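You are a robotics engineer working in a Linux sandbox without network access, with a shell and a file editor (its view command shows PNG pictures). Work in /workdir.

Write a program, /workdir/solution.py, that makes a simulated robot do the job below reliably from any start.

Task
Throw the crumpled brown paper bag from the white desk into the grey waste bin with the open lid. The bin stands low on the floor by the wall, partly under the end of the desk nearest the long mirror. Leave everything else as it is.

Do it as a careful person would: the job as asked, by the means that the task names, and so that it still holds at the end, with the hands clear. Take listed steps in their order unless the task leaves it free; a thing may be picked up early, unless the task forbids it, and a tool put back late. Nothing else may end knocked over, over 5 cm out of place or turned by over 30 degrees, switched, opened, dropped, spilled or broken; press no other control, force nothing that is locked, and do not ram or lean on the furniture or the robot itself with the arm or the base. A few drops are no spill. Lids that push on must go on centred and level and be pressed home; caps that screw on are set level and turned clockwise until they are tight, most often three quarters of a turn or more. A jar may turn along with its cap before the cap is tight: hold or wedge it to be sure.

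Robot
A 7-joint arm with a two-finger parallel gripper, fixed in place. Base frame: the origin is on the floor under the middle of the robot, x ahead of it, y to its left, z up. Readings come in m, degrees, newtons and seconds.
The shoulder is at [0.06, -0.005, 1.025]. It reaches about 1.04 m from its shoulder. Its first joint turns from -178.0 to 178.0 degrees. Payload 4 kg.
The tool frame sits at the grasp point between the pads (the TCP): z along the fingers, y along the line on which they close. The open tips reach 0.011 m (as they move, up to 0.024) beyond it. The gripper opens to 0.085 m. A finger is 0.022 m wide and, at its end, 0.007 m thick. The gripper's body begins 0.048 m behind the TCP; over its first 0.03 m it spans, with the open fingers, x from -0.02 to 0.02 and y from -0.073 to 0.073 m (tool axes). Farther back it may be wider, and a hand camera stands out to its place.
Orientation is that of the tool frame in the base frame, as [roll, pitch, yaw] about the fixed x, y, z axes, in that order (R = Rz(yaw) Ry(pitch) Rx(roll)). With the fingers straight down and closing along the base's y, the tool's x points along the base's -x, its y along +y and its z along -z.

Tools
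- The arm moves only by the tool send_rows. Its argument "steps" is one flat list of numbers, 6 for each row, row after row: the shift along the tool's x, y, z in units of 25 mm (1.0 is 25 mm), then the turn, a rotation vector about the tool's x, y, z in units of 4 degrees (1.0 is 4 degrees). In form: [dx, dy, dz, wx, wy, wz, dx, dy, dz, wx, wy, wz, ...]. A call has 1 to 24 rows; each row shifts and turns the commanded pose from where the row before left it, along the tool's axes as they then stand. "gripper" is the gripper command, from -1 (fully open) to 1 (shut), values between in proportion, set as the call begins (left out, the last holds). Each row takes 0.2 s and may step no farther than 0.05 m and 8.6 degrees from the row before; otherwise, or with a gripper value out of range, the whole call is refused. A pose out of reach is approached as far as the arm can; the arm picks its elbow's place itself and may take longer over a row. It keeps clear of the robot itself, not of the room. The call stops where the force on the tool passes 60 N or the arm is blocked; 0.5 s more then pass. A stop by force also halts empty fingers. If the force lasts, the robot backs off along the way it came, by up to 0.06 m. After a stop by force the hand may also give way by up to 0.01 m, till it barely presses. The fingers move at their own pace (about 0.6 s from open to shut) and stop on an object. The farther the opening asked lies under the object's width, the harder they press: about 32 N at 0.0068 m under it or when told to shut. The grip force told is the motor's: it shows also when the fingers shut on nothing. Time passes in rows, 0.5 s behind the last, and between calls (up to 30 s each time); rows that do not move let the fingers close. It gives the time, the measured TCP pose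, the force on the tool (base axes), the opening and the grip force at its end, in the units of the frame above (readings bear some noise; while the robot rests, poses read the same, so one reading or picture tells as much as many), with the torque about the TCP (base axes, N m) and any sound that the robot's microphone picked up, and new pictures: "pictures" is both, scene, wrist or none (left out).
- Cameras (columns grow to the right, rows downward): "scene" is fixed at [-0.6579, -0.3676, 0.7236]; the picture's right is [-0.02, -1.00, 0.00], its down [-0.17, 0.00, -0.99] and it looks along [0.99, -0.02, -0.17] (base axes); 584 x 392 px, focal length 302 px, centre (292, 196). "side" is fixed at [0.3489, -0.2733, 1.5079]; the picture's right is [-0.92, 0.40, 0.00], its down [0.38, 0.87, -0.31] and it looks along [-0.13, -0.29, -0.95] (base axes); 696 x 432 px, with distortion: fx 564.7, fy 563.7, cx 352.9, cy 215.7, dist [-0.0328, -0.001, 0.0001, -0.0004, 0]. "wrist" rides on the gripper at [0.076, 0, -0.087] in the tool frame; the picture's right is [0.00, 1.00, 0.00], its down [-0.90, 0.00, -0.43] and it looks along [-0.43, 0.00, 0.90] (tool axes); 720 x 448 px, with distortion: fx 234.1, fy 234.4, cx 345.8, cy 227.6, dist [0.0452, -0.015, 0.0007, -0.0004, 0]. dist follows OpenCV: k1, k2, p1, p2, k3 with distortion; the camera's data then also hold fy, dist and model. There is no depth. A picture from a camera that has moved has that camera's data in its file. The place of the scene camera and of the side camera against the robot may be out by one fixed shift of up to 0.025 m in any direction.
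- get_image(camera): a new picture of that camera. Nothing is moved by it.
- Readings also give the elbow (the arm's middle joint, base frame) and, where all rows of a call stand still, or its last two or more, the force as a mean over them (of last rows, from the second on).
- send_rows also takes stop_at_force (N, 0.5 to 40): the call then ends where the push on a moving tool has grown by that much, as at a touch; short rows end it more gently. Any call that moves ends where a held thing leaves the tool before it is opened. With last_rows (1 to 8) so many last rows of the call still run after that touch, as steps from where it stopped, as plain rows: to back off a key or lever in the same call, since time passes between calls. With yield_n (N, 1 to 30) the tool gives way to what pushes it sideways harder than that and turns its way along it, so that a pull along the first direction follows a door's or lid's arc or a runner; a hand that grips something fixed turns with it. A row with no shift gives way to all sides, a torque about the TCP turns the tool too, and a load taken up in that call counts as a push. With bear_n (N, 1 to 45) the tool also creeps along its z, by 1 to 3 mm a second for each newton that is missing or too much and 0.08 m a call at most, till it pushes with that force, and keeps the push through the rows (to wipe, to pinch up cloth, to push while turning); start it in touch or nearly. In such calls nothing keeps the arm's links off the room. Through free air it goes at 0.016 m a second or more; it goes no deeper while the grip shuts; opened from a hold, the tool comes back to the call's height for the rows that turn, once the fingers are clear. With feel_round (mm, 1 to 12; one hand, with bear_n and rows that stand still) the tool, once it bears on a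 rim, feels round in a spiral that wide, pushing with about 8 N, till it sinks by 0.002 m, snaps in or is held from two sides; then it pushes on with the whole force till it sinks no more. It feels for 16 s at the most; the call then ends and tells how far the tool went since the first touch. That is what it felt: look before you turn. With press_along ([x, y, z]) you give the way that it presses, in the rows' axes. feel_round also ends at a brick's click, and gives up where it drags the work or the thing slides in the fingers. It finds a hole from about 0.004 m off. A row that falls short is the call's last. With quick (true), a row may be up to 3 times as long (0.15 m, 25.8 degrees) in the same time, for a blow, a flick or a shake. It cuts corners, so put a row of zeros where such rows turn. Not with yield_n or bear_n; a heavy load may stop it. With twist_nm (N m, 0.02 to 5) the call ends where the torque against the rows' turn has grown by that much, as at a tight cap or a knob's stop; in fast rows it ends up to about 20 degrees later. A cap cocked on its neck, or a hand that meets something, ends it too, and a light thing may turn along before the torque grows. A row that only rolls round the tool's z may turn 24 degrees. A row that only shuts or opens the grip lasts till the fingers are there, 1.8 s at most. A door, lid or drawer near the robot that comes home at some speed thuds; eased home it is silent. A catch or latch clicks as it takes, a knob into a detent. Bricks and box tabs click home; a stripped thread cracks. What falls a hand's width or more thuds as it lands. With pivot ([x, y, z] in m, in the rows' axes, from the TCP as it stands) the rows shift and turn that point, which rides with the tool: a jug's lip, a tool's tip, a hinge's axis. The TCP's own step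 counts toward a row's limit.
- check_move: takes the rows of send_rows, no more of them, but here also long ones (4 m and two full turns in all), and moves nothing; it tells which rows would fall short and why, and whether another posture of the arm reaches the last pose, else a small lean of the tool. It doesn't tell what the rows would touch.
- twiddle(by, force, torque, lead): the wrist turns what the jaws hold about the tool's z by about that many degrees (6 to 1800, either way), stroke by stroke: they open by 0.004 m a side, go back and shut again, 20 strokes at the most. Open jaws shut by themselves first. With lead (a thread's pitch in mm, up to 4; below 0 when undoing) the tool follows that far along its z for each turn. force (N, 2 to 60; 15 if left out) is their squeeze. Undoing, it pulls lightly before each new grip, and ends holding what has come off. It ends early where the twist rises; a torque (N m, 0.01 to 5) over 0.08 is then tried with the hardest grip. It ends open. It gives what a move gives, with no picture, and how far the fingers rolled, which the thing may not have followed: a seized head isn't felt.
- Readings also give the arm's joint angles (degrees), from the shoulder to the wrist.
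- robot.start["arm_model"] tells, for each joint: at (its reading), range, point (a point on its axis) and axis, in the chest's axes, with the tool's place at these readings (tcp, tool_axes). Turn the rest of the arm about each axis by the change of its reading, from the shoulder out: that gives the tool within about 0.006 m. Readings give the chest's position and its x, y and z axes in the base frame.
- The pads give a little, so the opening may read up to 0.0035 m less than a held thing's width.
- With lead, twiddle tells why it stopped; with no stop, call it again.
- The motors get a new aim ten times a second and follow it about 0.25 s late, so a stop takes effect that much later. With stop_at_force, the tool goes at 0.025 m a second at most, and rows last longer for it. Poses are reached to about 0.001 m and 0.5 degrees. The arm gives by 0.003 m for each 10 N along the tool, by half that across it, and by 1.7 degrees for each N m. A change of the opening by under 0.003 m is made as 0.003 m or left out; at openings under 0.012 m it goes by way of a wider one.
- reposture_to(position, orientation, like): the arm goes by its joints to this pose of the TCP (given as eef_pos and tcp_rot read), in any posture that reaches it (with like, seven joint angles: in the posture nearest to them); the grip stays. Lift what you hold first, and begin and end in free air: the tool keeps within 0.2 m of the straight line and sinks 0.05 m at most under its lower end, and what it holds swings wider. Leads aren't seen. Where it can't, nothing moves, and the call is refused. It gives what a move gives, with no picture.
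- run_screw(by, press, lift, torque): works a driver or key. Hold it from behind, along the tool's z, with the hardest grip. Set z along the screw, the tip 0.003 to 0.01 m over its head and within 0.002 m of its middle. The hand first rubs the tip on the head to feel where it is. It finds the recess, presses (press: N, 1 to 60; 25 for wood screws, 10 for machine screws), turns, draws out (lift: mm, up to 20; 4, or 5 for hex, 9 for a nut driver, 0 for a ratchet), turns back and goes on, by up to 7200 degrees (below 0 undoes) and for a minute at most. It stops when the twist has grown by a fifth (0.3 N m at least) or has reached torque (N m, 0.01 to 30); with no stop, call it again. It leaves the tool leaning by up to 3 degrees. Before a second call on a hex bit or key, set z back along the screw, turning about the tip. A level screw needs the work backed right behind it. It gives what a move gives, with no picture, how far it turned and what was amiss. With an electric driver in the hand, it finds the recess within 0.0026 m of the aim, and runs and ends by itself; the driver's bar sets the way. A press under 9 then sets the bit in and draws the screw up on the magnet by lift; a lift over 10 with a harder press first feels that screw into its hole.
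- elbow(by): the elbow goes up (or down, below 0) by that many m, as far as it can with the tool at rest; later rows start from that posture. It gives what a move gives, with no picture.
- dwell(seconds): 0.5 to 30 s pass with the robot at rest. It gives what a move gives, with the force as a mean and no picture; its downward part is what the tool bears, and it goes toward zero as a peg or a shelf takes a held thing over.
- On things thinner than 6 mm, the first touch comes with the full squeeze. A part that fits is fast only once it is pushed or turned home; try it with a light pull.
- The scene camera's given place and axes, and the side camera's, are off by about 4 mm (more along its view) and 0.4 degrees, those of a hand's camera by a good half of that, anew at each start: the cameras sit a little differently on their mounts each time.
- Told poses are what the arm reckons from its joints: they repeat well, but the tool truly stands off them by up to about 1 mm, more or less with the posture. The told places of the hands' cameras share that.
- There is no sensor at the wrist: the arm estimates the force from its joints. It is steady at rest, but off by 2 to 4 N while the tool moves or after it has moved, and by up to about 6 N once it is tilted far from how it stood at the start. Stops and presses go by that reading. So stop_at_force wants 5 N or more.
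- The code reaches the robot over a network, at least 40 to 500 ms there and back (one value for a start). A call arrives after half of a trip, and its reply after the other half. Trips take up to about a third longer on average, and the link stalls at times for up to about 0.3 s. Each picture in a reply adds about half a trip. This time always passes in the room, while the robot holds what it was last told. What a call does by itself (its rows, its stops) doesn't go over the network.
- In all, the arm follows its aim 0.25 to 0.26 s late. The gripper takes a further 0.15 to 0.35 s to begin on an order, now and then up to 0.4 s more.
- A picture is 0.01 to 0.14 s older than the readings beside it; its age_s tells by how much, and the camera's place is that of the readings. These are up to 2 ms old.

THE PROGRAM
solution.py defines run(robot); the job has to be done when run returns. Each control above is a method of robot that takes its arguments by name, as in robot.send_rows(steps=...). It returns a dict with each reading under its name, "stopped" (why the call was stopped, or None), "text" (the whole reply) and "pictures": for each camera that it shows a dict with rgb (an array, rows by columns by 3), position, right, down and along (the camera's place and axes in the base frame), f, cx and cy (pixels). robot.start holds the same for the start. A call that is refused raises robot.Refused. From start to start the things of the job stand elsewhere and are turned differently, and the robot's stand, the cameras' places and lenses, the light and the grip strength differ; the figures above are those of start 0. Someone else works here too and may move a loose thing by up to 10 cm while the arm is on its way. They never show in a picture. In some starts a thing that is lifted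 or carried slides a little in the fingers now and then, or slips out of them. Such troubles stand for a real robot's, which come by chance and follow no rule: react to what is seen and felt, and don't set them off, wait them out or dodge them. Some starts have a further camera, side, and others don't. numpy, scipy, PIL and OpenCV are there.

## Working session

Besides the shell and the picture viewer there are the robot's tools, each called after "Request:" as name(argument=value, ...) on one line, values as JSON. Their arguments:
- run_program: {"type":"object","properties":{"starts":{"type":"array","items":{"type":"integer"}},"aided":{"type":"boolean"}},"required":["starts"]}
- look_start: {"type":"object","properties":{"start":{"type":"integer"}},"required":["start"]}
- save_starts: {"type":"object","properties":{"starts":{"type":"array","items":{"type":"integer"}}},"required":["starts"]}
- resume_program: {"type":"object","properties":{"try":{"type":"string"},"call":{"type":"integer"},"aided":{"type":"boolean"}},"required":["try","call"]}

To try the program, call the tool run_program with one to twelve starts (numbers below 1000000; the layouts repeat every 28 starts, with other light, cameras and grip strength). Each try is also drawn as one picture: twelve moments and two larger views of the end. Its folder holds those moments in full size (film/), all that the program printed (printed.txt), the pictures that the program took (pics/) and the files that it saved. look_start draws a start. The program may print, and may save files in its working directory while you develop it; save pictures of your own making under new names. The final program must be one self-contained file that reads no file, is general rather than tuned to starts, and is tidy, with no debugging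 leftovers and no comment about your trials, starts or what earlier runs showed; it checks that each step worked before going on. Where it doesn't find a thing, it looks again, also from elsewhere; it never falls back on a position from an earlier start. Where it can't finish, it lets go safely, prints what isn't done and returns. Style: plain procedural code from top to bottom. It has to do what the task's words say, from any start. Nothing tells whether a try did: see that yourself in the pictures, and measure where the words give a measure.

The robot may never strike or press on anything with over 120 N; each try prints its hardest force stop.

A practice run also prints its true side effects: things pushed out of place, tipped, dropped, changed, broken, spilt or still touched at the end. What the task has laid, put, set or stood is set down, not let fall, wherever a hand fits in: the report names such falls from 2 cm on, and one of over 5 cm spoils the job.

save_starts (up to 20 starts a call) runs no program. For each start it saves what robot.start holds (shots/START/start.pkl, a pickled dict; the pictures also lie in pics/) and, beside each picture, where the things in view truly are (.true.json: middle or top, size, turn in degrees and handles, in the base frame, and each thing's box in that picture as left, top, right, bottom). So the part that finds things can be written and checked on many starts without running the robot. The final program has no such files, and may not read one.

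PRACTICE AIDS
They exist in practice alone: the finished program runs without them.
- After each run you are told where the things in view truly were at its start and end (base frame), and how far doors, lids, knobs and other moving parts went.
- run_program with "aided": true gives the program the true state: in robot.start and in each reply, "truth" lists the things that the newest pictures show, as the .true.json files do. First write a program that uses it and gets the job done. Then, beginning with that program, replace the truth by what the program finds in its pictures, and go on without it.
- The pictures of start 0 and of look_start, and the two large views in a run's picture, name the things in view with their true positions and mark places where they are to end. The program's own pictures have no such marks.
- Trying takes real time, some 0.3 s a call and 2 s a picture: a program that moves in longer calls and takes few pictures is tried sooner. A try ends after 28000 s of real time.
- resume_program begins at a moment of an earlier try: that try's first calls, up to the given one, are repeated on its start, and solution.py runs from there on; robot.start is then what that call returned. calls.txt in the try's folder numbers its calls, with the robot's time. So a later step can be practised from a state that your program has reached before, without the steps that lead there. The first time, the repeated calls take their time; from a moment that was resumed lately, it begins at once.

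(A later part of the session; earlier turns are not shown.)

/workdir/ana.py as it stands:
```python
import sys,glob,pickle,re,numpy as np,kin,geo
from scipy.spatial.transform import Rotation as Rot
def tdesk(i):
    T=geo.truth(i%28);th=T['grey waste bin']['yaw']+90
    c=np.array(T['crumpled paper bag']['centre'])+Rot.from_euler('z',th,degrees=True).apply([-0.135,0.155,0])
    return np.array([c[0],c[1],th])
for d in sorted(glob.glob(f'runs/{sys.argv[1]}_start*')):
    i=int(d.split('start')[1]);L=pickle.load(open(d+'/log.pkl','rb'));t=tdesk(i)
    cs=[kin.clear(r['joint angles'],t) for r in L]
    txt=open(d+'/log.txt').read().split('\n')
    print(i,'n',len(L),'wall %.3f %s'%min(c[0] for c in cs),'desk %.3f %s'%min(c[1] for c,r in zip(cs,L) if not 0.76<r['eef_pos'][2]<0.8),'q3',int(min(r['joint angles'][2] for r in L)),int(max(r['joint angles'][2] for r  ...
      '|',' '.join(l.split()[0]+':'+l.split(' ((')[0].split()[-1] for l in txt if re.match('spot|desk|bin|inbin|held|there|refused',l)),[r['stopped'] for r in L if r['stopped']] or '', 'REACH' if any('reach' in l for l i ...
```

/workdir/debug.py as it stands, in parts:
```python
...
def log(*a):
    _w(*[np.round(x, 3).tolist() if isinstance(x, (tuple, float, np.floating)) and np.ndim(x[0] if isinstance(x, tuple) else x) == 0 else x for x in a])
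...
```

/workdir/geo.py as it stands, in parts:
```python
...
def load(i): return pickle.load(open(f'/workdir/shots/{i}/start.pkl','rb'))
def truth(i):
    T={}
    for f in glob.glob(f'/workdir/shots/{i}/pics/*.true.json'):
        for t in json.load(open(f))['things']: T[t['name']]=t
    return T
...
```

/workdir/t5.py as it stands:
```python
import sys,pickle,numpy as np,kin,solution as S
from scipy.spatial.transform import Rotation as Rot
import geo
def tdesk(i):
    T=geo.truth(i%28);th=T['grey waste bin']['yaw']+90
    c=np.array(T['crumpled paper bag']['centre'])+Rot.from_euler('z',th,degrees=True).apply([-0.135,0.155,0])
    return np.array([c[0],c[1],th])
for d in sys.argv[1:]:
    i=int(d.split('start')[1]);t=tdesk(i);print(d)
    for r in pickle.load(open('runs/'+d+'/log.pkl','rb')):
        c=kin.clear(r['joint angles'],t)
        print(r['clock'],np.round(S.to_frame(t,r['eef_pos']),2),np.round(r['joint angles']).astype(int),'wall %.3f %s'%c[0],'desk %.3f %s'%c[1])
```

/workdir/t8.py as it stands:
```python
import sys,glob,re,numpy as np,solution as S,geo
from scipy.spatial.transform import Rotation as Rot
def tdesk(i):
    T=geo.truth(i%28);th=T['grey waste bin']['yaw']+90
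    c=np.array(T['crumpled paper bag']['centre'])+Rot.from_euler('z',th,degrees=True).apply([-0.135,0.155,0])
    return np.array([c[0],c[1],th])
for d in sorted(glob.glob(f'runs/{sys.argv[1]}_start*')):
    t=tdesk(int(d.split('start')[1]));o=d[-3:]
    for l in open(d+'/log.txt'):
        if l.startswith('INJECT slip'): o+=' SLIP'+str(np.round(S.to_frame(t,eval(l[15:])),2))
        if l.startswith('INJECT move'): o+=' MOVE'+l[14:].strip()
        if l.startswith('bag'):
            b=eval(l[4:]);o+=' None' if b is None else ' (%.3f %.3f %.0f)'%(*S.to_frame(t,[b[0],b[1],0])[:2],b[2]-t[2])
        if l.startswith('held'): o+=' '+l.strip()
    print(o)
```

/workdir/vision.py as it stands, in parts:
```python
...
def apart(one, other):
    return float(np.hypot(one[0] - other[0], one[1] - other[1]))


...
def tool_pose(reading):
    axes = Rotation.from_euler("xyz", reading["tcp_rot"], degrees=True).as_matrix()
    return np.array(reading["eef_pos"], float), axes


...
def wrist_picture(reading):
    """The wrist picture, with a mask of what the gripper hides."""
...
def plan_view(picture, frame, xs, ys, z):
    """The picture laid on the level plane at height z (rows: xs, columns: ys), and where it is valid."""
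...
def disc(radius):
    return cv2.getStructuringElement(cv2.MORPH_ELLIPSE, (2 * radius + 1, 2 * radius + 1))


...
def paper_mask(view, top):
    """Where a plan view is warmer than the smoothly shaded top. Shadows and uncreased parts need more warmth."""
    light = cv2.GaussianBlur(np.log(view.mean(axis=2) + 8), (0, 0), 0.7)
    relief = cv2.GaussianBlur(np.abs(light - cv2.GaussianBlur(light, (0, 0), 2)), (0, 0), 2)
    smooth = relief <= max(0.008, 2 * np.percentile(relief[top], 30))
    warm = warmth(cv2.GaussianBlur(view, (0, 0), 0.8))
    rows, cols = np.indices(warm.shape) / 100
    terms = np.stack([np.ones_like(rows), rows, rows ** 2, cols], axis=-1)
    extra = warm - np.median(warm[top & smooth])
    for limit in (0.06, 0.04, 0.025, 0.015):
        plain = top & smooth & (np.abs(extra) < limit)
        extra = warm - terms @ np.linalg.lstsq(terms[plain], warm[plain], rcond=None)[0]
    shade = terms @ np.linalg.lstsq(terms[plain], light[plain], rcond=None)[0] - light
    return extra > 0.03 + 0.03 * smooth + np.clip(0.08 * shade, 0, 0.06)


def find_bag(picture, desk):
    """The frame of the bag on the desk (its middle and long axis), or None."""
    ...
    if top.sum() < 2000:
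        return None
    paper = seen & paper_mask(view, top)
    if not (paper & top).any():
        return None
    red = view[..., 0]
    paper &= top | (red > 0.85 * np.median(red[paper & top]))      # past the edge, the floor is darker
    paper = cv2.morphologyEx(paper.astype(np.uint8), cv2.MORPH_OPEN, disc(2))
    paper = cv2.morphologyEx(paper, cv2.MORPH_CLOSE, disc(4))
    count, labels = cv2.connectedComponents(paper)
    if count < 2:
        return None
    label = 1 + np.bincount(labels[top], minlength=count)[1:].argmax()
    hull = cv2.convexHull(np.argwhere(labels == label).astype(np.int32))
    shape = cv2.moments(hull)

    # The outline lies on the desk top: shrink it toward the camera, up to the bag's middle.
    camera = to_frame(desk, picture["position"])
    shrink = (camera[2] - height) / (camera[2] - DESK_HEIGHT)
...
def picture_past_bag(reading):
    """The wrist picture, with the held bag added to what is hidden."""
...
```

Request:
run_program(starts=[316,320,321,322,311,319,309,335], aided=true)

```text
start 316: the program ran to its end; ended at 83 s after 25 calls; force stops 0; side effects: none; picture: runs/011_start316/film.png
truly, at the start (base frame, m): crumpled paper bag middle [0.782, -0.078, 0.783]; grey waste bin top [0.678, 0.04, 0.009], turned -45.0 degrees
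truly, at the end (base frame, m): crumpled paper bag middle [0.706, 0.036, 0.044]; grey waste bin top [0.678, 0.04, 0.009], turned -45.0 degrees; black ballpoint pen middle [0.895, 0.161, 0.968], turned -45.0 degrees; green game counter middle [0.913, 0.095, 0.95], turned -83.0 degrees; red game counter middle [0.924, 0.095, 0.914], turned -44.0 degrees; pink game counter middle [0.92, 0.101, 0.938], turned -37.0 degrees; orange pencil middle [0.888, 0.176, 0.995], turned -45.0 degrees; pink game counter middle [0.924, 0.107, 0.924], turned -38.0 degrees; yellow game counter middle [0.924, 0.09, 0.93], turned -43.0 degrees; orange game counter middle [0.928, 0.109, 0.907], turned -45.0 degrees; blue ballpoint pen middle [0.907, 0.151, 0.974], turned -45.0 degrees; yellow game counter middle [0.925, 0.114, 0.946], turned -37.0 degrees; purple game counter middle [0.929, 0.085, 0.943], turned -32.0 degrees; pen cup middle [0.914, 0.175, 0.954], turned -45.0 degrees; green game counter middle [0.931, 0.116, 0.934], turned -38.0 degrees; yellow highlighter middle [0.903, 0.186, 0.979], turned -45.0 degrees
truly, parts that move: lower pink drawer slides from 0 (shut) to 90 (open) mm: 0 at the start, 0 to 0 on the way, 0 at the end; bin lid turns from 0 (shut) to 92 (open) degrees: 92 at the start, 92 to 92 on the way, 92 at the end; bin button slides from 0 (shut) to 5 (open) mm: -0 at the start, -0 to -0 on the way, -0 at the end
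Done: the bag lies in the bin.

start 320: the program ran to its end; ended at 71 s after 25 calls; force stops 0; side effects: none; picture: runs/011_start320/film.png
truly, at the start (base frame, m): crumpled paper bag middle [0.398, -0.659, 0.783]; grey waste bin top [0.511, -0.501, 0.009], turned -90.0 degrees
truly, at the end (base frame, m): crumpled paper bag middle [0.53, -0.519, 0.042]; grey waste bin top [0.511, -0.501, 0.009], turned -90.0 degrees; black ballpoint pen middle [0.647, -0.57, 0.968], turned -90.0 degrees; green game counter middle [0.612, -0.628, 0.95], turned -128.0 degrees; orange pencil middle [0.652, -0.553, 0.995], turned -90.0 degrees; red game counter middle [0.62, -0.636, 0.914], turned -89.0 degrees; pink game counter middle [0.622, -0.629, 0.938], turned -82.0 degrees; pink game counter middle [0.629, -0.627, 0.924], turned -83.0 degrees; blue ballpoint pen middle [0.648, -0.584, 0.974], turned -90.0 degrees; orange game counter middle [0.633, -0.629, 0.907], turned -90.0 degrees; yellow game counter middle [0.617, -0.64, 0.93], turned -88.0 degrees; pen cup middle [0.67, -0.573, 0.954], turned -90.0 degrees; yellow game counter middle [0.634, -0.623, 0.946], turned -82.0 degrees; yellow highlighter middle [0.67, -0.557, 0.979], turned -90.0 degrees; green game counter middle [0.64, -0.626, 0.934], turned -83.0 degrees; purple game counter middle [0.616, -0.647, 0.943], turned -77.0 degrees
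truly, parts that move: lower pink drawer slides from 0 (shut) to 90 (open) mm: 0 at the start, 0 to 0 on the way, 0 at the end; bin lid turns from 0 (shut) to 92 (open) degrees: 92 at the start, 92 to 92 on the way, 92 at the end; bin button slides from 0 (shut) to 5 (open) mm: -0 at the start, -0 to -0 on the way, -0 at the end
Done: the bag lies in the bin.

start 321: the program ran to its end; ended at 82 s after 27 calls; force stops 0; side effects: none; picture: runs/011_start321/film.png
truly, at the start (base frame, m): crumpled paper bag middle [0.398, -0.659, 0.783]; grey waste bin top [0.509, -0.501, 0.009], turned -90.0 degrees
truly, at the end (base frame, m): crumpled paper bag middle [0.51, -0.54, 0.079]; grey waste bin top [0.509, -0.501, 0.009], turned -90.0 degrees; black ballpoint pen middle [0.647, -0.57, 0.968], turned -90.0 degrees; orange pencil middle [0.652, -0.553, 0.995], turned -90.0 degrees; red game counter middle [0.62, -0.636, 0.914], turned -89.0 degrees; pink game counter middle [0.629, -0.627, 0.924], turned -83.0 degrees; blue ballpoint pen middle [0.648, -0.584, 0.974], turned -90.0 degrees; orange game counter middle [0.633, -0.629, 0.907], turned -90.0 degrees; yellow game counter middle [0.617, -0.64, 0.93], turned -88.0 degrees; pen cup middle [0.67, -0.573, 0.954], turned -90.0 degrees; yellow highlighter middle [0.67, -0.557, 0.979], turned -90.0 degrees; purple game counter middle [0.616, -0.647, 0.943], turned -77.0 degrees; yellow game counter middle [0.622, -0.652, 0.919], turned -89.0 degrees; orange game counter middle [0.643, -0.632, 0.918], turned -87.0 degrees; clear plastic cup middle [0.633, -0.642, 0.95], turned -90.0 degrees; black ballpoint pen middle [0.636, -0.638, 0.788], turned -91.0 degrees
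truly, parts that move: lower pink drawer slides from 0 (shut) to 90 (open) mm: 0 at the start, 0 to 0 on the way, 0 at the end; upper pink drawer slides from 0 (shut) to 90 (open) mm: 0 at the start, 0 to 0 on the way, 0 at the end; bin lid turns from 0 (shut) to 92 (open) degrees: 92 at the start, 92 to 92 on the way, 92 at the end; bin button slides from 0 (shut) to 5 (open) mm: -0 at the start, -0 to -0 on the way, -0 at the end
Done: the bag lies in the bin.

start 322: the program ran to its end; ended at 244 s after 92 calls; force stops 0; side effects: none; picture: runs/011_start322/film.png
truly, at the start (base frame, m): crumpled paper bag middle [0.348, -0.659, 0.783]; grey waste bin top [0.467, -0.501, 0.009], turned -90.0 degrees
truly, at the end (base frame, m): crumpled paper bag middle [0.444, -0.52, 0.043]; grey waste bin top [0.467, -0.501, 0.009], turned -90.0 degrees; black ballpoint pen middle [0.597, -0.57, 0.968], turned -90.0 degrees; orange pencil middle [0.602, -0.553, 0.995], turned -90.0 degrees; green game counter middle [0.562, -0.628, 0.95], turned -128.0 degrees; red game counter middle [0.57, -0.636, 0.914], turned -89.0 degrees; pink game counter middle [0.572, -0.629, 0.938], turned -82.0 degrees; pink game counter middle [0.579, -0.627, 0.924], turned -83.0 degrees; blue ballpoint pen middle [0.598, -0.584, 0.974], turned -90.0 degrees; orange game counter middle [0.583, -0.629, 0.907], turned -90.0 degrees; yellow game counter middle [0.567, -0.64, 0.93], turned -88.0 degrees; pen cup middle [0.62, -0.573, 0.954], turned -90.0 degrees; yellow highlighter middle [0.62, -0.557, 0.979], turned -90.0 degrees; yellow game counter middle [0.584, -0.623, 0.946], turned -82.0 degrees; green game counter middle [0.59, -0.626, 0.934],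 turned -83.0 degrees; purple game counter middle [0.566, -0.647, 0.943], turned -77.0 degrees
truly, parts that move: bin lid turns from 0 (shut) to 92 (open) degrees: 92 at the start, 92 to 92 on the way, 92 at the end; bin button slides from 0 (shut) to 5 (open) mm: -0 at the start, -0 to -0 on the way, -0 at the end
Done: the bag lies in the bin.

start 311: the program ran to its end; ended at 70 s after 25 calls; force stops 0; side effects: none; picture: runs/011_start311/film.png
truly, at the start (base frame, m): crumpled paper bag middle [0.398, -0.659, 0.783]; grey waste bin top [0.478, -0.501, 0.009], turned -90.0 degrees
truly, at the end (base frame, m): crumpled paper bag middle [0.446, -0.524, 0.047]; grey waste bin top [0.478, -0.501, 0.009], turned -90.0 degrees; black ballpoint pen middle [0.647, -0.57, 0.968], turned -90.0 degrees; green game counter middle [0.612, -0.628, 0.95], turned -128.0 degrees; orange pencil middle [0.652, -0.553, 0.995], turned -90.0 degrees; red game counter middle [0.62, -0.636, 0.914], turned -89.0 degrees; pink game counter middle [0.622, -0.629, 0.938], turned -82.0 degrees; pink game counter middle [0.629, -0.627, 0.924], turned -83.0 degrees; blue ballpoint pen middle [0.648, -0.584, 0.974], turned -90.0 degrees; orange game counter middle [0.633, -0.629, 0.907], turned -90.0 degrees; yellow game counter middle [0.617, -0.64, 0.93], turned -88.0 degrees; pen cup middle [0.67, -0.573, 0.954], turned -90.0 degrees; yellow game counter middle [0.634, -0.623, 0.946], turned -82.0 degrees; yellow highlighter middle [0.671, -0.557, 0.979], turned -90.0 degrees; green game counter middle [0.64, -0.626, 0.934], turned -83.0 degrees; purple game counter middle [0.617, -0.647, 0.943], turned -77.0 degrees
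truly, parts that move: lower pink drawer slides from 0 (shut) to 90 (open) mm: 0 at the start, 0 to 0 on the way, 0 at the end; bin lid turns from 0 (shut) to 92 (open) degrees: 92 at the start, 92 to 92 on the way, 92 at the end; bin button slides from 0 (shut) to 5 (open) mm: -0 at the start, -0 to -0 on the way, -0 at the end
Done: the bag lies in the bin.

start 319: the program ran to its end; ended at 68 s after 25 calls; force stops 0; side effects: none; picture: runs/011_start319/film.png
truly, at the start (base frame, m): crumpled paper bag middle [0.298, -0.659, 0.783]; grey waste bin top [0.406, -0.501, 0.009], turned -90.0 degrees
truly, at the end (base frame, m): crumpled paper bag middle [0.423, -0.54, 0.042]; grey waste bin top [0.406, -0.501, 0.009], turned -90.0 degrees; black ballpoint pen middle [0.547, -0.57, 0.968], turned -90.0 degrees; orange pencil middle [0.552, -0.553, 0.995], turned -90.0 degrees; red game counter middle [0.52, -0.636, 0.914], turned -89.0 degrees; pink game counter middle [0.529, -0.627, 0.924], turned -83.0 degrees; blue ballpoint pen middle [0.548, -0.584, 0.974], turned -90.0 degrees; orange game counter middle [0.533, -0.629, 0.907], turned -90.0 degrees; yellow game counter middle [0.517, -0.64, 0.93], turned -88.0 degrees; pen cup middle [0.57, -0.573, 0.954], turned -90.0 degrees; purple game counter middle [0.517, -0.647, 0.943], turned -77.0 degrees; yellow game counter middle [0.523, -0.652, 0.919], turned -89.0 degrees; clear plastic cup middle [0.533, -0.641, 0.95], turned -90.0 degrees; black ballpoint pen middle [0.536, -0.638, 0.788], turned -91.0 degrees; purple game counter middle [0.533, -0.654, 0.907], turned -89.0 degrees; black ballpoint pen middle [0.564, -0.597, 0.979], turned -90.0 degrees
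truly, parts that move: lower pink drawer slides from 0 (shut) to 90 (open) mm: 0 at the start, 0 to 0 on the way, 0 at the end; upper pink drawer slides from 0 (shut) to 90 (open) mm: 0 at the start, 0 to 0 on the way, 0 at the end; bin lid turns from 0 (shut) to 92 (open) degrees: 92 at the start, 92 to 92 on the way, 92 at the end; bin button slides from 0 (shut) to 5 (open) mm: -0 at the start, -0 to -0 on the way, -0 at the end
Done: the bag lies in the bin.

start 309: the program ran to its end; ended at 68 s after 25 calls; force stops 0; side effects: none; picture: runs/011_start309/film.png
truly, at the start (base frame, m): crumpled paper bag middle [0.398, -0.659, 0.783]; grey waste bin top [0.366, -0.501, 0.009], turned -90.0 degrees; green game counter middle [0.612, -0.628, 0.95], turned -128.0 degrees; black ballpoint pen middle [0.647, -0.57, 0.968], turned -90.0 degrees; orange pencil middle [0.652, -0.553, 0.995], turned -90.0 degrees; pink game counter middle [0.622, -0.629, 0.938], turned -82.0 degrees; yellow game counter middle [0.617, -0.64, 0.93], turned -88.0 degrees; blue ballpoint pen middle [0.648, -0.584, 0.974], turned -90.0 degrees; purple game counter middle [0.616, -0.647, 0.943], turned -77.0 degrees; red game counter middle [0.62, -0.636, 0.914], turned -89.0 degrees; pink game counter middle [0.629, -0.627, 0.924], turned -83.0 degrees; yellow game counter middle [0.634, -0.623, 0.946], turned -82.0 degrees; orange game counter middle [0.633, -0.629, 0.907], turned -90.0 degrees; yellow game counter middle [0.622, -0.652, 0.919], turned -89.0 degrees; green game counter middle [0.64, -0.626, 0.934], turned -83.0 degrees; clear plastic cup middle [0.633, -0.642, 0.95], turned -90.0 degrees
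truly, at the end (base frame, m): crumpled paper bag middle [0.371, -0.543, 0.047]; grey waste bin top [0.366, -0.501, 0.009], turned -90.0 degrees; green game counter middle [0.612, -0.628, 0.95], turned -128.0 degrees; black ballpoint pen middle [0.647, -0.57, 0.968], turned -90.0 degrees; red game counter middle [0.62, -0.636, 0.914], turned -89.0 degrees; pink game counter middle [0.622, -0.629, 0.938], turned -82.0 degrees; yellow game counter middle [0.617, -0.64, 0.93], turned -88.0 degrees; pink game counter middle [0.629, -0.627, 0.924], turned -83.0 degrees; orange pencil middle [0.652, -0.553, 0.995], turned -90.0 degrees; orange game counter middle [0.633, -0.629, 0.907], turned -90.0 degrees; blue ballpoint pen middle [0.648, -0.584, 0.974], turned -90.0 degrees; purple game counter middle [0.616, -0.647, 0.943], turned -77.0 degrees; yellow game counter middle [0.634, -0.623, 0.946], turned -82.0 degrees; green game counter middle [0.64, -0.626, 0.934], turned -83.0 degrees; pen cup middle [0.67, -0.573, 0.954], turned -90.0 degrees; orange game counter middle [0.643, -0.632, 0.918], turned -87.0 degrees
truly, parts that move: bin lid turns from 0 (shut) to 92 (open) degrees: 92 at the start, 92 to 92 on the way, 92 at the end; bin button slides from 0 (shut) to 5 (open) mm: -0 at the start, -0 to -0 on the way, -0 at the end
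Done: the bag lies in the bin.

start 335: the program ran to its end; ended at 64 s after 25 calls; force stops 0; side effects: none; picture: runs/011_start335/film.png
truly, at the start (base frame, m): crumpled paper bag middle [0.298, -0.659, 0.783]; grey waste bin top [0.388, -0.501, 0.009], turned -90.0 degrees; orange pencil middle [0.552, -0.553, 0.995], turned -90.0 degrees; black ballpoint pen middle [0.547, -0.57, 0.968], turned -90.0 degrees; blue ballpoint pen middle [0.548, -0.584, 0.974], turned -90.0 degrees; yellow highlighter middle [0.57, -0.557, 0.979], turned -90.0 degrees; pen cup middle [0.57, -0.573, 0.954], turned -90.0 degrees; pink game counter middle [0.529, -0.627, 0.924], turned -83.0 degrees; black ballpoint pen middle [0.564, -0.597, 0.979], turned -90.0 degrees; yellow game counter middle [0.517, -0.64, 0.93], turned -88.0 degrees; red game counter middle [0.52, -0.636, 0.914], turned -89.0 degrees; orange game counter middle [0.533, -0.629, 0.907], turned -90.0 degrees; clear plastic cup middle [0.533, -0.642, 0.95], turned -90.0 degrees; white ballpoint pen middle [0.582, -0.595, 0.978], turned -90.0 degrees; yellow pencil middle [0.595, -0.579, 0.986], turned -90.0 degrees; yellow game counter middle [0.522, -0.652, 0.919], turned -89.0 degrees
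truly, at the end (base frame, m): crumpled paper bag middle [0.404, -0.513, 0.043]; grey waste bin top [0.388, -0.501, 0.009], turned -90.0 degrees; black ballpoint pen middle [0.547, -0.57, 0.968], turned -90.0 degrees; orange pencil middle [0.552, -0.553, 0.995], turned -90.0 degrees; red game counter middle [0.52, -0.636, 0.914], turned -89.0 degrees; pink game counter middle [0.529, -0.627, 0.924], turned -83.0 degrees; blue ballpoint pen middle [0.548, -0.584, 0.974], turned -90.0 degrees; orange game counter middle [0.533, -0.629, 0.907], turned -90.0 degrees; yellow game counter middle [0.517, -0.64, 0.93], turned -88.0 degrees; pen cup middle [0.57, -0.573, 0.954], turned -90.0 degrees; yellow highlighter middle [0.57, -0.557, 0.979], turned -90.0 degrees; yellow game counter middle [0.522, -0.652, 0.919], turned -89.0 degrees; clear plastic cup middle [0.533, -0.642, 0.95], turned -90.0 degrees; black ballpoint pen middle [0.536, -0.638, 0.788], turned -91.0 degrees; purple game counter middle [0.533, -0.654, 0.907], turned -89.0 degrees; black ballpoint pen middle [0.564, -0.597, 0.979], turned -90.0 degrees
truly, parts that move: bin lid turns from 0 (shut) to 92 (open) degrees: 92 at the start, 92 to 92 on the way, 92 at the end; bin button slides from 0 (shut) to 5 (open) mm: -0 at the start, -0 to -0 on the way, -0 at the end
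Done: the bag lies in the bin.
```

```bash
cd /workdir && python3 ana.py 011 | cut -c1-700; python3 t8.py 011 | cut -c1-900; sed -n 18,62p runs/011_start322/log.txt | cut -c1-170
```

```text
309 n 24 wall 0.162 box desk 0.076 box q3 -7 9 Fmax 13 | spot:1.633 spot:1.25 desk:0.978 bin:0.681 held:True bin:0.668 bin:0.385 there:True inbin:0.017  
311 n 24 wall 0.102 box desk 0.067 hand q3 -6 5 Fmax 10 | spot:1.476 spot:1.352 desk:0.82 bin:0.684 held:True bin:0.637 bin:0.251 there:True inbin:0.01 ["stopped in row 13: the force on the tool changed by as much as was asked; the commanded pose now lies on the row's line, as far along as the tool got"] 
316 n 24 wall 0.148 box desk 0.050 wrist q3 -7 10 Fmax 9 | spot:0.641 spot:1.168 desk:0.922 bin:0.602 held:True bin:0.604 bin:0.359 there:True inbin:0.013  
319 n 24 wall 0.098 wrist desk 0.078 hand q3 -13 8 Fmax 11 | spot:0.809 spot:1.29 desk:0.964 bin:0.683 held:True bin:0.647 bin:0.355 there:True inbin:0.019 ["stopped in row 12: the force on the tool changed by as much as was asked; the commanded pose now lies on the row's line, as far along as the tool got"] 
320 n 24 wall 0.104 box desk 0.068 hand q3 -7 6 Fmax 9 | spot:1.564 spot:1.325 desk:0.982 bin:0.613 held:True bin:0.585 bin:0.322 there:True inbin:0.016  
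321 n 26 wall 0.106 box desk 0.065 hand q3 -10 6 Fmax 12 | spot:1.596 spot:1.385 desk:0.976 bin:0.652 held:True bin:0.546 bin:0.305 there:True inbin:0.012 ["stopped in row 13: the force on the tool changed by as much as was asked; the commanded pose now lies on the row's line, as far along as the tool got"] 
322 n 91 wall -0.004 elbow desk 0.029 box q3 -24 46 Fmax 13 | spot:1.111 spot:1.3 desk:0.983 bin:0.618 held:True bin:0.442 bin:0.375 bin:0.415 there:False held:True bin:0.44 bin:0.373 bin:0.415 there:False held:True bin:0.398 bin:0.347 bin:0.4 there:False held:True bin:0.415 bin:0.304 bin:0.442 there:False held:True bin:0.421 bin:0.335 bin:0.382 there:False held:True bin:0.431 bin:0.368 bin:0.475 bin:0.261 there:True inbin:0.011 ["stopped in row 12: the force on the tool changed by as much as was asked; the commanded pose now lies on the row's line, as far along as the tool got", 'stopped in row 10: the arm was blocked (forearm on something outside); the commanded pose is now the measured on
335 n 24 wall 0.093 elbow desk 0.077 hand q3 -4 6 Fmax 15 | spot:1.12 spot:1.296 desk:0.977 bin:0.614 held:True bin:0.638 bin:0.36 there:True inbin:0.012 ["stopped in row 13: the force on the tool changed by as much as was asked; the commanded pose now lies on the row's line, as far along as the tool got"] 
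309 (0.134 -0.157 -6) (0.138 -0.157 2) (0.143 -0.156 2) MOVE[0.233, -0.182, 0.0] 22.72 (0.228 -0.208 33) (0.230 -0.207 31) held True
311 (0.139 -0.159 -5) (0.140 -0.159 2) (0.144 -0.158 2) MOVE[0.108, -0.242, 0.0] 4.399 (0.107 -0.260 6) (0.113 -0.259 6) held True
316 (0.124 -0.162 -16) (0.127 -0.160 -6) (0.127 -0.160 -1) MOVE[0.113, -0.248, 0.0] 12.544 (0.122 -0.265 10) (0.131 -0.266 8) held True
319 (0.133 -0.159 -5) (0.135 -0.156 4) (0.139 -0.155 5) MOVE[0.113, -0.243, 0.0] 19.235 (0.103 -0.260 27) (0.108 -0.258 26) held True
320 (0.134 -0.160 -5) (0.135 -0.155 2) (0.139 -0.156 3) MOVE[0.095, -0.236, 0.0] 9.625 (0.091 -0.254 13) (0.098 -0.251 12) held True
321 (0.132 -0.159 -6) (0.133 -0.158 2) (0.107 -0.134 -25) (0.138 -0.159 -0) (0.138 -0.158 3) MOVE[0.056, -0.195, 0.0] 25.853 (0.056 -0.208 43) (0.056 -0.207 37) held True
322 (0.135 -0.153 -4) (0.137 -0.154 3) (0.139 -0.153 6) MOVE[0.22, -0.111, 0.0] -18.379 (0.221 -0.096 -8) (0.224 -0.098 -11) held True (0.224 -0.086 -8) (0.221 -0.085 -9) (0.224 -0.086 -9) held True (0.223 -0.064 -13) (0.219 -0.064 -15) (0.224 -0.064 -14) held True (0.226 -0.045 -15) (0.222 -0.045 -16) (0.226 -0.046 -16) held True (0.228 -0.029 -15) (0.224 -0.029 -16) (0.228 -0.030 -16) held True (0.233 -0.007 -18) (0.228 -0.007 -19) (0.233 -0.009 -18) held True
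335 (0.131 -0.155 -6) (0.132 -0.154 3) (0.136 -0.154 5) MOVE[0.116, -0.059, 0.0] -6.557 (0.112 -0.067 -5) (0.116 -0.067 -4) held True
  t 33.1 [0.4367, -0.6133, 0.7981] F [-0.3, -0.9, 3.3] op 0.0176 20.0 q [-56, 65, 7, 43, -7, 65, -131] [[0.432, -0.612, 0.781], [0.467, -0.501, 0.009]] stopped in row 12:
  t 34.8 [0.4364, -0.6126, 0.7956] F [0.3, -1.3, 1.2] op 0.0853 0.0 q [-57, 66, 6, 42, -7, 66, -131] [[0.432, -0.606, 0.781], [0.467, -0.501, 0.009]]  
  t 38.5 [0.2988, -0.4032, 0.9998] F [-1.2, -0.7, 1.7] op 0.0853 0.0 q [-56, 17, 5, 96, -2, 57, -118] [[0.431, -0.605, 0.781], [0.467, -0.501, 0.009]]  
  t 41.6 [0.3454, -0.6436, 0.9201] F [-0.6, 0.3, 0.1] op 0.0853 0.1 q [-65, 58, 5, 35, -5, 81, -107] [[0.431, -0.605, 0.781], [0.467, -0.501, 0.009]]  
bag [0.434, -0.6, -8.297]
  t 43.6 [0.4301, -0.5939, 0.8714] F [-1.0, 0.5, 1.2] op 0.0853 0.0 q [-56, 61, 8, 39, -7, 77, -127] [[0.431, -0.605, 0.781], [0.467, -0.501, 0.009]]  
bag [0.437, -0.602, -10.625]
  t 45.1 [0.4341, -0.598, 0.8421] F [-2.2, -1.0, 2.5] op 0.0853 0.0 q [-56, 62, 6, 41, -6, 72, -130] [[0.431, -0.605, 0.781], [0.467, -0.501, 0.009]]  
  t 48.8 [0.4369, -0.6023, 0.7821] F [-0.1, 0.1, 4.2] op 0.0853 0.1 q [-56, 67, 7, 42, -7, 67, -130] [[0.431, -0.605, 0.781], [0.467, -0.501, 0.009]]  
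  t 52.4 [0.4371, -0.6023, 0.7838] F [-0.6, -0.4, 5.1] op 0.0239 21.3 q [-56, 66, 7, 43, -7, 66, -130] [[0.432, -0.6, 0.779], [0.467, -0.501, 0.009]]  
  t 54.4 [0.4333, -0.5973, 0.8508] F [-0.7, 1.0, 1.3] op 0.0231 19.1 q [-56, 62, 8, 40, -7, 74, -130] [[0.428, -0.595, 0.845], [0.467, -0.501, 0.009]]  
held True
  t 57.8 [0.4141, -0.4601, 0.8499] F [-1.6, -0.5, 1.5] op 0.0216 20.2 q [-42, 37, 12, 124, 6, -26, -113] [[0.41, -0.465, 0.844], [0.467, -0.501, 0.009]]  
bin [0.461, -0.5, -2.0] 0.442
  t 59.5 [0.3537, -0.4405, 0.8493] F [-1.0, -1.8, 0.9] op 0.0216 20.3 q [-44, 35, 13, 133, 4, -33, -112] [[0.349, -0.445, 0.844], [0.467, -0.501, 0.009]]  
bin [0.461, -0.5, 1.0] 0.375
  t 61.7 [0.4531, -0.394, 0.8496] F [-2.8, -0.4, 0.5] op 0.0216 20.3 q [-30, 36, 14, 128, -3, -29, -110] [[0.449, -0.399, 0.844], [0.467, -0.501, 0.009]]  
bin [0.463, -0.498, 0.0] 0.415
there False
  t 65.2 [0.4334, -0.5979, 0.8418] F [-2.0, -0.7, 2.3] op 0.0216 20.1 q [-54, 62, 14, 41, -13, 73, -127] [[0.428, -0.595, 0.835], [0.467, -0.501, 0.009]]  
  t 68.7 [0.4375, -0.6034, 0.785] F [-1.1, 3.5, 6.0] op 0.0216 20.0 q [-54, 66, 14, 43, -14, 66, -127] [[0.432, -0.6, 0.78], [0.467, -0.501, 0.009]]  
  t 70.4 [0.4368, -0.6031, 0.7823] F [-1.6, 1.3, 1.5] op 0.0848 0.1 q [-54, 66, 14, 44, -14, 66, -127] [[0.433, -0.593, 0.78], [0.467, -0.501, 0.009]]  
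  t 72.3 [0.4371, -0.6035, 0.8703] F [-0.5, 1.8, 2.3] op 0.0848 0.0 q [-54, 62, 15, 36, -14, 77, -128] [[0.433, -0.593, 0.78], [0.467, -0.501, 0.009]]  
bag [0.437, -0.59, -8.488]
  t 74.2 [0.433, -0.5838, 0.9224] F [-0.8, 0.0, 0.6] op 0.0848 0.1 q [-54, 59, 15, 32, -13, 86, -127] [[0.432, -0.593, 0.78], [0.467, -0.501, 0.009]]  
bag [0.434, -0.589, -8.973]
  t 75.9 [0.4312, -0.5848, 0.8713] F [-1.6, 0.0, 0.4] op 0.0848 0.0 q [-53, 61, 15, 39, -13, 78, -126] [[0.432, -0.593, 0.78], [0.467, -0.501, 0.009]]  
bag [0.437, -0.59, -8.688]
  t 77.4 [0.4363, -0.5867, 0.8418] F [0.0, -0.3, 1.6] op 0.0848 0.0 q [-53, 63, 15, 40, -14, 76, -126] [[0.432, -0.593, 0.78], [0.467, -0.501, 0.009]]  
  t 80.9 [0.4363, -0.5903, 0.7819] F [-2.9, -0.1, 2.0] op 0.0848 0.1 q [-54, 67, 13, 42, -12, 69, -126] [[0.432, -0.593, 0.78], [0.467, -0.501, 0.009]]  
  t 84.1 [0.4359, -0.5908, 0.7833] F [-2.2, -0.1, 5.1] op 0.0239 20.0 q [-54, 66, 13, 42, -13, 69, -126] [[0.431, -0.588, 0.779], [0.467, -0.501, 0.009]]  
  t 86.2 [0.435, -0.5872, 0.8512] F [-1.2, 0.9, 1.7] op 0.0221 20.7 q [-54, 62, 13, 40, -12, 76, -126] [[0.43, -0.584, 0.846], [0.467, -0.501, 0.009]]  
held True
  t 89.5 [0.4137, -0.4596, 0.8492] F [-1.6, -2.1, 1.0] op 0.0221 20.8 q [-48, 37, 4, 124, -1, -26, -103] [[0.41, -0.464, 0.844], [0.467, -0.501, 0.009]]  
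bin [0.461, -0.5, -2.0] 0.44
  t 91.2 [0.3532, -0.4405, 0.8501] F [-1.0, -1.0, 2.3] op 0.0221 19.9 q [-49, 34, 7, 133, -2, -34, -105] [[0.349, -0.444, 0.845], [0.467, -0.501, 0.009]]  
bin [0.461, -0.498, 2.0] 0.373
  t 93.4 [0.4536, -0.3938, 0.8503] F [-3.7, -1.7, 1.6] op 0.0221 19.8 q [-36, 36, 6, 128, -10, -28, -101] [[0.449, -0.398, 0.845], [0.467, -0.501, 0.009]]  
bin [0.463, -0.498, 0.0] 0.415
there False
  t 97.1 [0.435, -0.5878, 0.8423] F [-2.8, -0.2, 1.4] op 0.0221 20.0 q [-51, 63, 21, 40, -19, 76, -124] [[0.43, -0.585, 0.837], [0.467, -0.501, 0.009]]  
  t 100.5 [0.4379, -0.5896, 0.7845] F [-1.6, 0.2, 4.6] op 0.0221 19.5 q [-51, 67, 21, 43, -20, 70, -123] [[0.433, -0.587, 0.78], [0.467, -0.501, 0.009]]  
  t 102.2 [0.4372, -0.5894, 0.7819] F [0.1, 0.1, 0.9] op 0.0853 0.1 q [-51, 67, 21, 43, -20, 69, -123] [[0.431, -0.571, 0.78], [0.467, -0.501, 0.009]]  
  t 104.1 [0.4371, -0.5891, 0.8711] F [-2.2, -0.2, 2.1] op 0.0853 0.1 q [-52, 62, 22, 37, -20, 80, -124] [[0.431, -0.571, 0.78], [0.467, -0.501, 0.009]]  
bag [0.436, -0.568, -13.387]
```

```bash
cd /workdir && python3 t5.py 011_start322 | awk 'NR==1 || /wall (-|0\.0[0-5])/' | cut -c1-120; grep -n blocked runs/011_start322/log.txt | cut -c1-200; cat > t9.py <<'E'
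import pickle,numpy as np,cv2
exec(open('head.py').read()+open('vision.py').read())
L=pickle.load(open('runs/011_start322/log.pkl','rb'))
ims=[]
for r in L:
    if r['clock'] in (57.8,59.5,61.7):
        p=picture_past_bag(r);im=p['rgb'].copy();im[p['hidden']]=(im[p['hidden']]*0.7+[0,60,0]).astype(np.uint8);ims.append(im)
L=pickle.load(open('runs/011_start321/log.pkl','rb'));desk=(0.263,-0.504,0)
R=[r for r in L if 'wrist' in r.get('pictures',{})]
r=R[2];p=wrist_picture(r);ims.append(p['rgb']);print(find_bag(p,desk))
xs,ys=np.arange(-0.07,.345,.002),np.arange(-0.6,0.07,.002)
view,seen=plan_view(p,desk,xs,ys,.75);top=(xs[:,None]>0.006)&(ys[None,:]<-0.006)&seen
m=paper_mask(view,top)&seen
ims.append(cv2.resize(view.astype(np.uint8),(720,448)));ims.append(cv2.resize(np.dstack([m*255,top*100,m*0]).astype(np.uint8),(720,448)))
cv2.imwrite('pics/m.jpg',cv2.resize(np.vstack([np.hstack(ims[:3]),np.hstack(ims[3:])]),None,fx=.8,fy=.8)[...,::-1])
E
python3 t9.py
```

```text
011_start322
61.7 [0.24 0.11 0.85] [ -30   36   14  128   -3  -29 -110] wall 0.027 box desk 0.140 fing
93.4 [0.24 0.11 0.85] [ -36   36    6  128  -10  -28 -101] wall 0.027 box desk 0.139 fing
124.6 [0.24 0.11 0.85] [-40  36   1 127 -15 -29 -94] wall 0.027 box desk 0.140 fing
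139.2 [ 0.22 -0.05  0.87] [ -45   60   32   45  -28   81 -128] wall 0.059 elbow desk 0.040 box
141.3 [ 0.23 -0.05  0.84] [ -45   62   32   46  -28   78 -128] wall 0.056 elbow desk 0.036 box
145.1 [ 0.23 -0.05  0.78] [ -45   65   31   50  -30   71 -126] wall 0.051 elbow desk 0.037 box
147.6 [ 0.23 -0.05  0.78] [ -45   66   31   49  -30   71 -126] wall 0.051 elbow desk 0.036 box
150.2 [ 0.23 -0.05  0.85] [ -45   61   32   46  -28   79 -128] wall 0.057 elbow desk 0.037 box
158.6 [0.24 0.11 0.85] [-48  36  -9 127 -23 -31 -84] wall 0.028 box desk 0.139 fing
162.2 [ 0.23 -0.05  0.84] [ -42   63   42   47  -37   80 -125] wall 0.034 elbow desk 0.035 box
165.6 [ 0.23 -0.05  0.78] [ -42   67   40   50  -39   73 -122] wall 0.031 elbow desk 0.037 box
167.3 [ 0.23 -0.05  0.78] [ -42   67   40   50  -39   73 -122] wall 0.031 elbow desk 0.037 box
169.2 [ 0.23 -0.05  0.87] [ -43   62   41   44  -36   83 -125] wall 0.043 elbow desk 0.037 box
171.1 [ 0.23 -0.03  0.92] [ -41   58   42   43  -34   88 -126] wall 0.040 elbow desk 0.033 box
172.9 [ 0.22 -0.03  0.87] [ -41   59   41   50  -35   81 -125] wall 0.034 elbow desk 0.038 box
174.4 [ 0.23 -0.03  0.84] [ -40   61   41   51  -36   78 -124] wall 0.027 elbow desk 0.033 box
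178.1 [ 0.23 -0.03  0.78] [ -40   65   39   55  -38   71 -122] wall 0.021 elbow desk 0.036 box
181.7 [ 0.23 -0.03  0.78] [ -40   65   39   54  -38   71 -122] wall 0.022 elbow desk 0.035 box
183.8 [ 0.23 -0.03  0.85] [ -40   61   40   50  -35   79 -125] wall 0.029 elbow desk 0.033 box
191.4 [0.24 0.11 0.85] [-53  37 -16 127 -29 -34 -76] wall 0.028 box desk 0.140 fing
195.7 [0.23 0.02 0.86] [ -25   48   45   85  -41   46 -102] wall 0.016 elbow desk 0.064 box
200.2 [ 0.23 -0.03  0.78] [ -39   66   44   54  -42   72 -120] wall 0.012 elbow desk 0.035 box
202.2 [ 0.23 -0.03  0.78] [ -39   66   44   54  -42   73 -121] wall 0.011 elbow desk 0.034 box
204.2 [ 0.23 -0.03  0.87] [ -40   61   45   49  -39   82 -124] wall 0.025 elbow desk 0.034 box
206.1 [ 0.23 -0.01  0.92] [ -37   56   47   50  -37   86 -127] wall 0.025 elbow desk 0.031 box
207.9 [ 0.23 -0.01  0.87] [ -36   58   46   55  -38   79 -126] wall 0.014 elbow desk 0.034 box
209.4 [ 0.23 -0.01  0.84] [ -36   60   45   56  -39   77 -125] wall 0.009 elbow desk 0.030 box
213.2 [ 0.23 -0.01  0.78] [ -36   65   44   59  -42   70 -123] wall -0.004 elbow desk 0.030 box
216.5 [ 0.23 -0.01  0.78] [ -36   64   44   60  -42   70 -123] wall -0.004 elbow desk 0.030 box
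218.7 [ 0.23 -0.01  0.85] [ -36   60   46   55  -39   78 -126] wall 0.009 elbow desk 0.029 box
226.5 [0.24 0.11 0.85] [-56  38 -22 127 -34 -35 -71] wall 0.027 box desk 0.140 fing
121:  t 195.7 [0.4454, -0.4874, 0.8565] F [-2.2, -0.7, 1.9] op 0.0225 19.1 q [-25, 48, 45, 85, -41, 46, -102] [[0.439, -0.486, 0.851], [0.467, -0.501, 0.009]] stopped in row 10: the arm was blocked (f
(np.float64(0.36964613309315053), np.float64(-0.637839753390485), np.float64(-24.590082599109042))
```

View /workdir/pics/m.jpg

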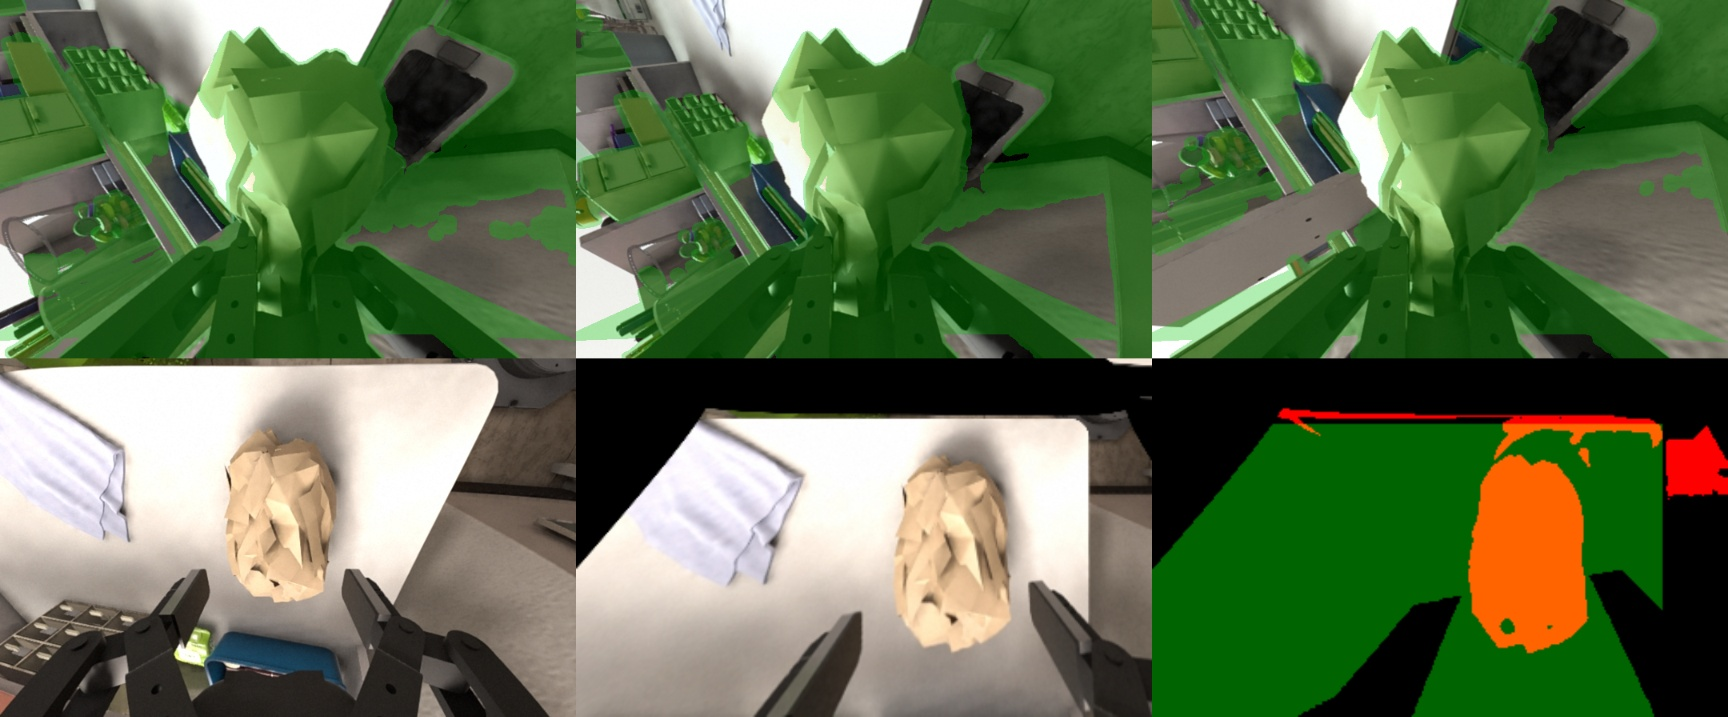

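```bash
cd /workdir && python3 - <<'E'
v=open('vision.py').read()
old=v[v.index("    extra = warm - np.median(warm[top & smooth])"):v.index("    shade = terms @")]
new='''    extra = warm - np.median(warm[top & smooth])
    for limit in (0.06, 0.04, 0.025, 0.015):
        plain = top & smooth & (np.abs(extra) < limit)
        fitted = terms @ np.linalg.lstsq(terms[plain], warm[plain], rcond=None)[0]
        extra = warm - np.clip(fitted, *np.percentile(warm[top & smooth], (3, 97)))
'''
v=v.replace(old,new)
v=v.replace('''    paper = cv2.morphologyEx(paper, cv2.MORPH_CLOSE, disc(4))
''','''    paper = cv2.morphologyEx(paper, cv2.MORPH_CLOSE, disc(4))
    paper = cv2.morphologyEx(paper, cv2.MORPH_OPEN, disc(5))
''')
open('vision.py','w').write(v)
E
cat > t10.py <<'E'
import sys,glob,pickle,numpy as np,geo
from scipy.spatial.transform import Rotation as Rot
exec(open('head.py').read()+open(sys.argv[1]).read())
def tdesk(i):
    T=geo.truth(i%28);th=T['grey waste bin']['yaw']+90
    c=np.array(T['crumpled paper bag']['centre'])+Rot.from_euler('z',th,degrees=True).apply([-0.135,0.155,0])
    return np.array([c[0],c[1],th]),T['crumpled paper bag']['centre']
E=[];G=[];FP=0;N=0
for d in sorted(glob.glob('runs/00[789]_start*')+glob.glob('runs/01*_start*')):
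    try: L=pickle.load(open(d+'/log.pkl','rb'))
    except: continue
    i=int(d.split('start')[1]);t,b=tdesk(i);touched=False
    for k,r in enumerate(L):
        touched|=r['opening']<0.07
        if 'wrist' not in r.get('pictures',{}) or r['opening']<0.07 or r['eef_pos'][2]<0.76: continue
        T=r.get('truth') or [];T=T['things'] if isinstance(T,dict) else T
        T=[x['centre'] for x in T if x['name']=='crumpled paper bag']
        bb=T[0] if T else (None if touched else b)
        f=find_bag(wrist_picture(r),t)
        if bb is None: continue
        if bb[2]<0.7: N+=1;FP+=f is not None;continue
        if r['eef_pos'][2]<0.82:
            p,a=tool_pose(r);G.append((np.nan,np.nan) if f is None else (a.T@(np.array([f[0],f[1],.782])-p))[:2]);continue
        e=np.nan if f is None else 1e3*apart(f,bb)
        E.append((r['eef_pos'][2],e,touched))
        if not e<13: print(d,k,r['eef_pos'],np.round(e,1),touched)
E=np.array(E)
for tc in (0,1):
  for lo,hi in ((.82,.89),(.89,.95),(.95,2)):
    e=E[(E[:,0]>lo)&(E[:,0]<hi)&(E[:,2]==tc)];print(tc,lo,len(e),np.nanmean(e[:,1]).round(1),np.nanmax(e[:,1]).round(1))
print('false',FP,'of',N);print(np.round(np.array(G)*1e3).T.tolist())
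E
python3 t10.py vision.py
```

```text
runs/008_start120 0 [0.354, -0.3159, 0.9959] nan False
runs/008_start120 1 [0.3539, -0.3157, 0.9967] nan False
runs/008_start120 2 [0.3525, -0.3164, 0.9966] nan False
runs/011_start309 11 [0.3409, -0.407, 0.9922] 14.2 True
runs/011_start316 1 [0.5732, 0.0626, 0.9994] 16.8 False
runs/011_start316 11 [0.5711, 0.0619, 0.9933] 20.2 True
runs/011_start322 11 [0.2988, -0.4032, 0.9998] 36.3 True
runs/011_start335 11 [0.2387, -0.4044, 0.9985] 13.2 True
0 0.82 44 4.6 9.7
0 0.89 42 3.1 8.4
0 0.95 57 6.1 16.8
1 0.82 30 5.4 12.7
1 0.89 17 4.6 8.6
1 0.95 8 13.2 36.3
false 0 of 5
[[4.0, 11.0, 4.0, 14.0, 7.0, 5.0, 6.0, 5.0, 11.0, 9.0, 8.0, 17.0, 18.0, 8.0, 26.0, 4.0, 5.0, 17.0, 15.0, 28.0, 6.0, 7.0, 6.0, 17.0, 22.0, 6.0, 17.0, 9.0, 16.0, 19.0, 7.0, 21.0, 16.0, 5.0, -6.0, -0.0, 27.0, 29.0, 34.0, 13.0, 10.0, 17.0, 7.0, -2.0, 8.0, 5.0, 9.0, 20.0, 10.0, 10.0, 14.0, 14.0, 15.0, 19.0, 18.0, 20.0, 18.0, 20.0, 20.0, 23.0, 16.0, 7.0, -1.0, 13.0], [-1.0, 1.0, -5.0, 3.0, 0.0, 3.0, -5.0, -6.0, -3.0, 0.0, -4.0, 0.0, 2.0, 1.0, -2.0, -3.0, -3.0, 2.0, 3.0, -2.0, -3.0, -4.0, -0.0, 3.0, -0.0, -5.0, -1.0, -2.0, 2.0, -0.0, -4.0, -10.0, -0.0, -7.0, -9.0, -5.0, -2.0, -8.0, -2.0, 0.0, -8.0, -4.0, -6.0, -7.0, -9.0, -6.0, -8.0, -2.0, 2.0, 9.0, -1.0, 12.0, -0.0, 22.0, -0.0, 20.0, 2.0, 17.0, -0.0, 17.0, -12.0, 2.0, -5.0, 0.0]]
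```

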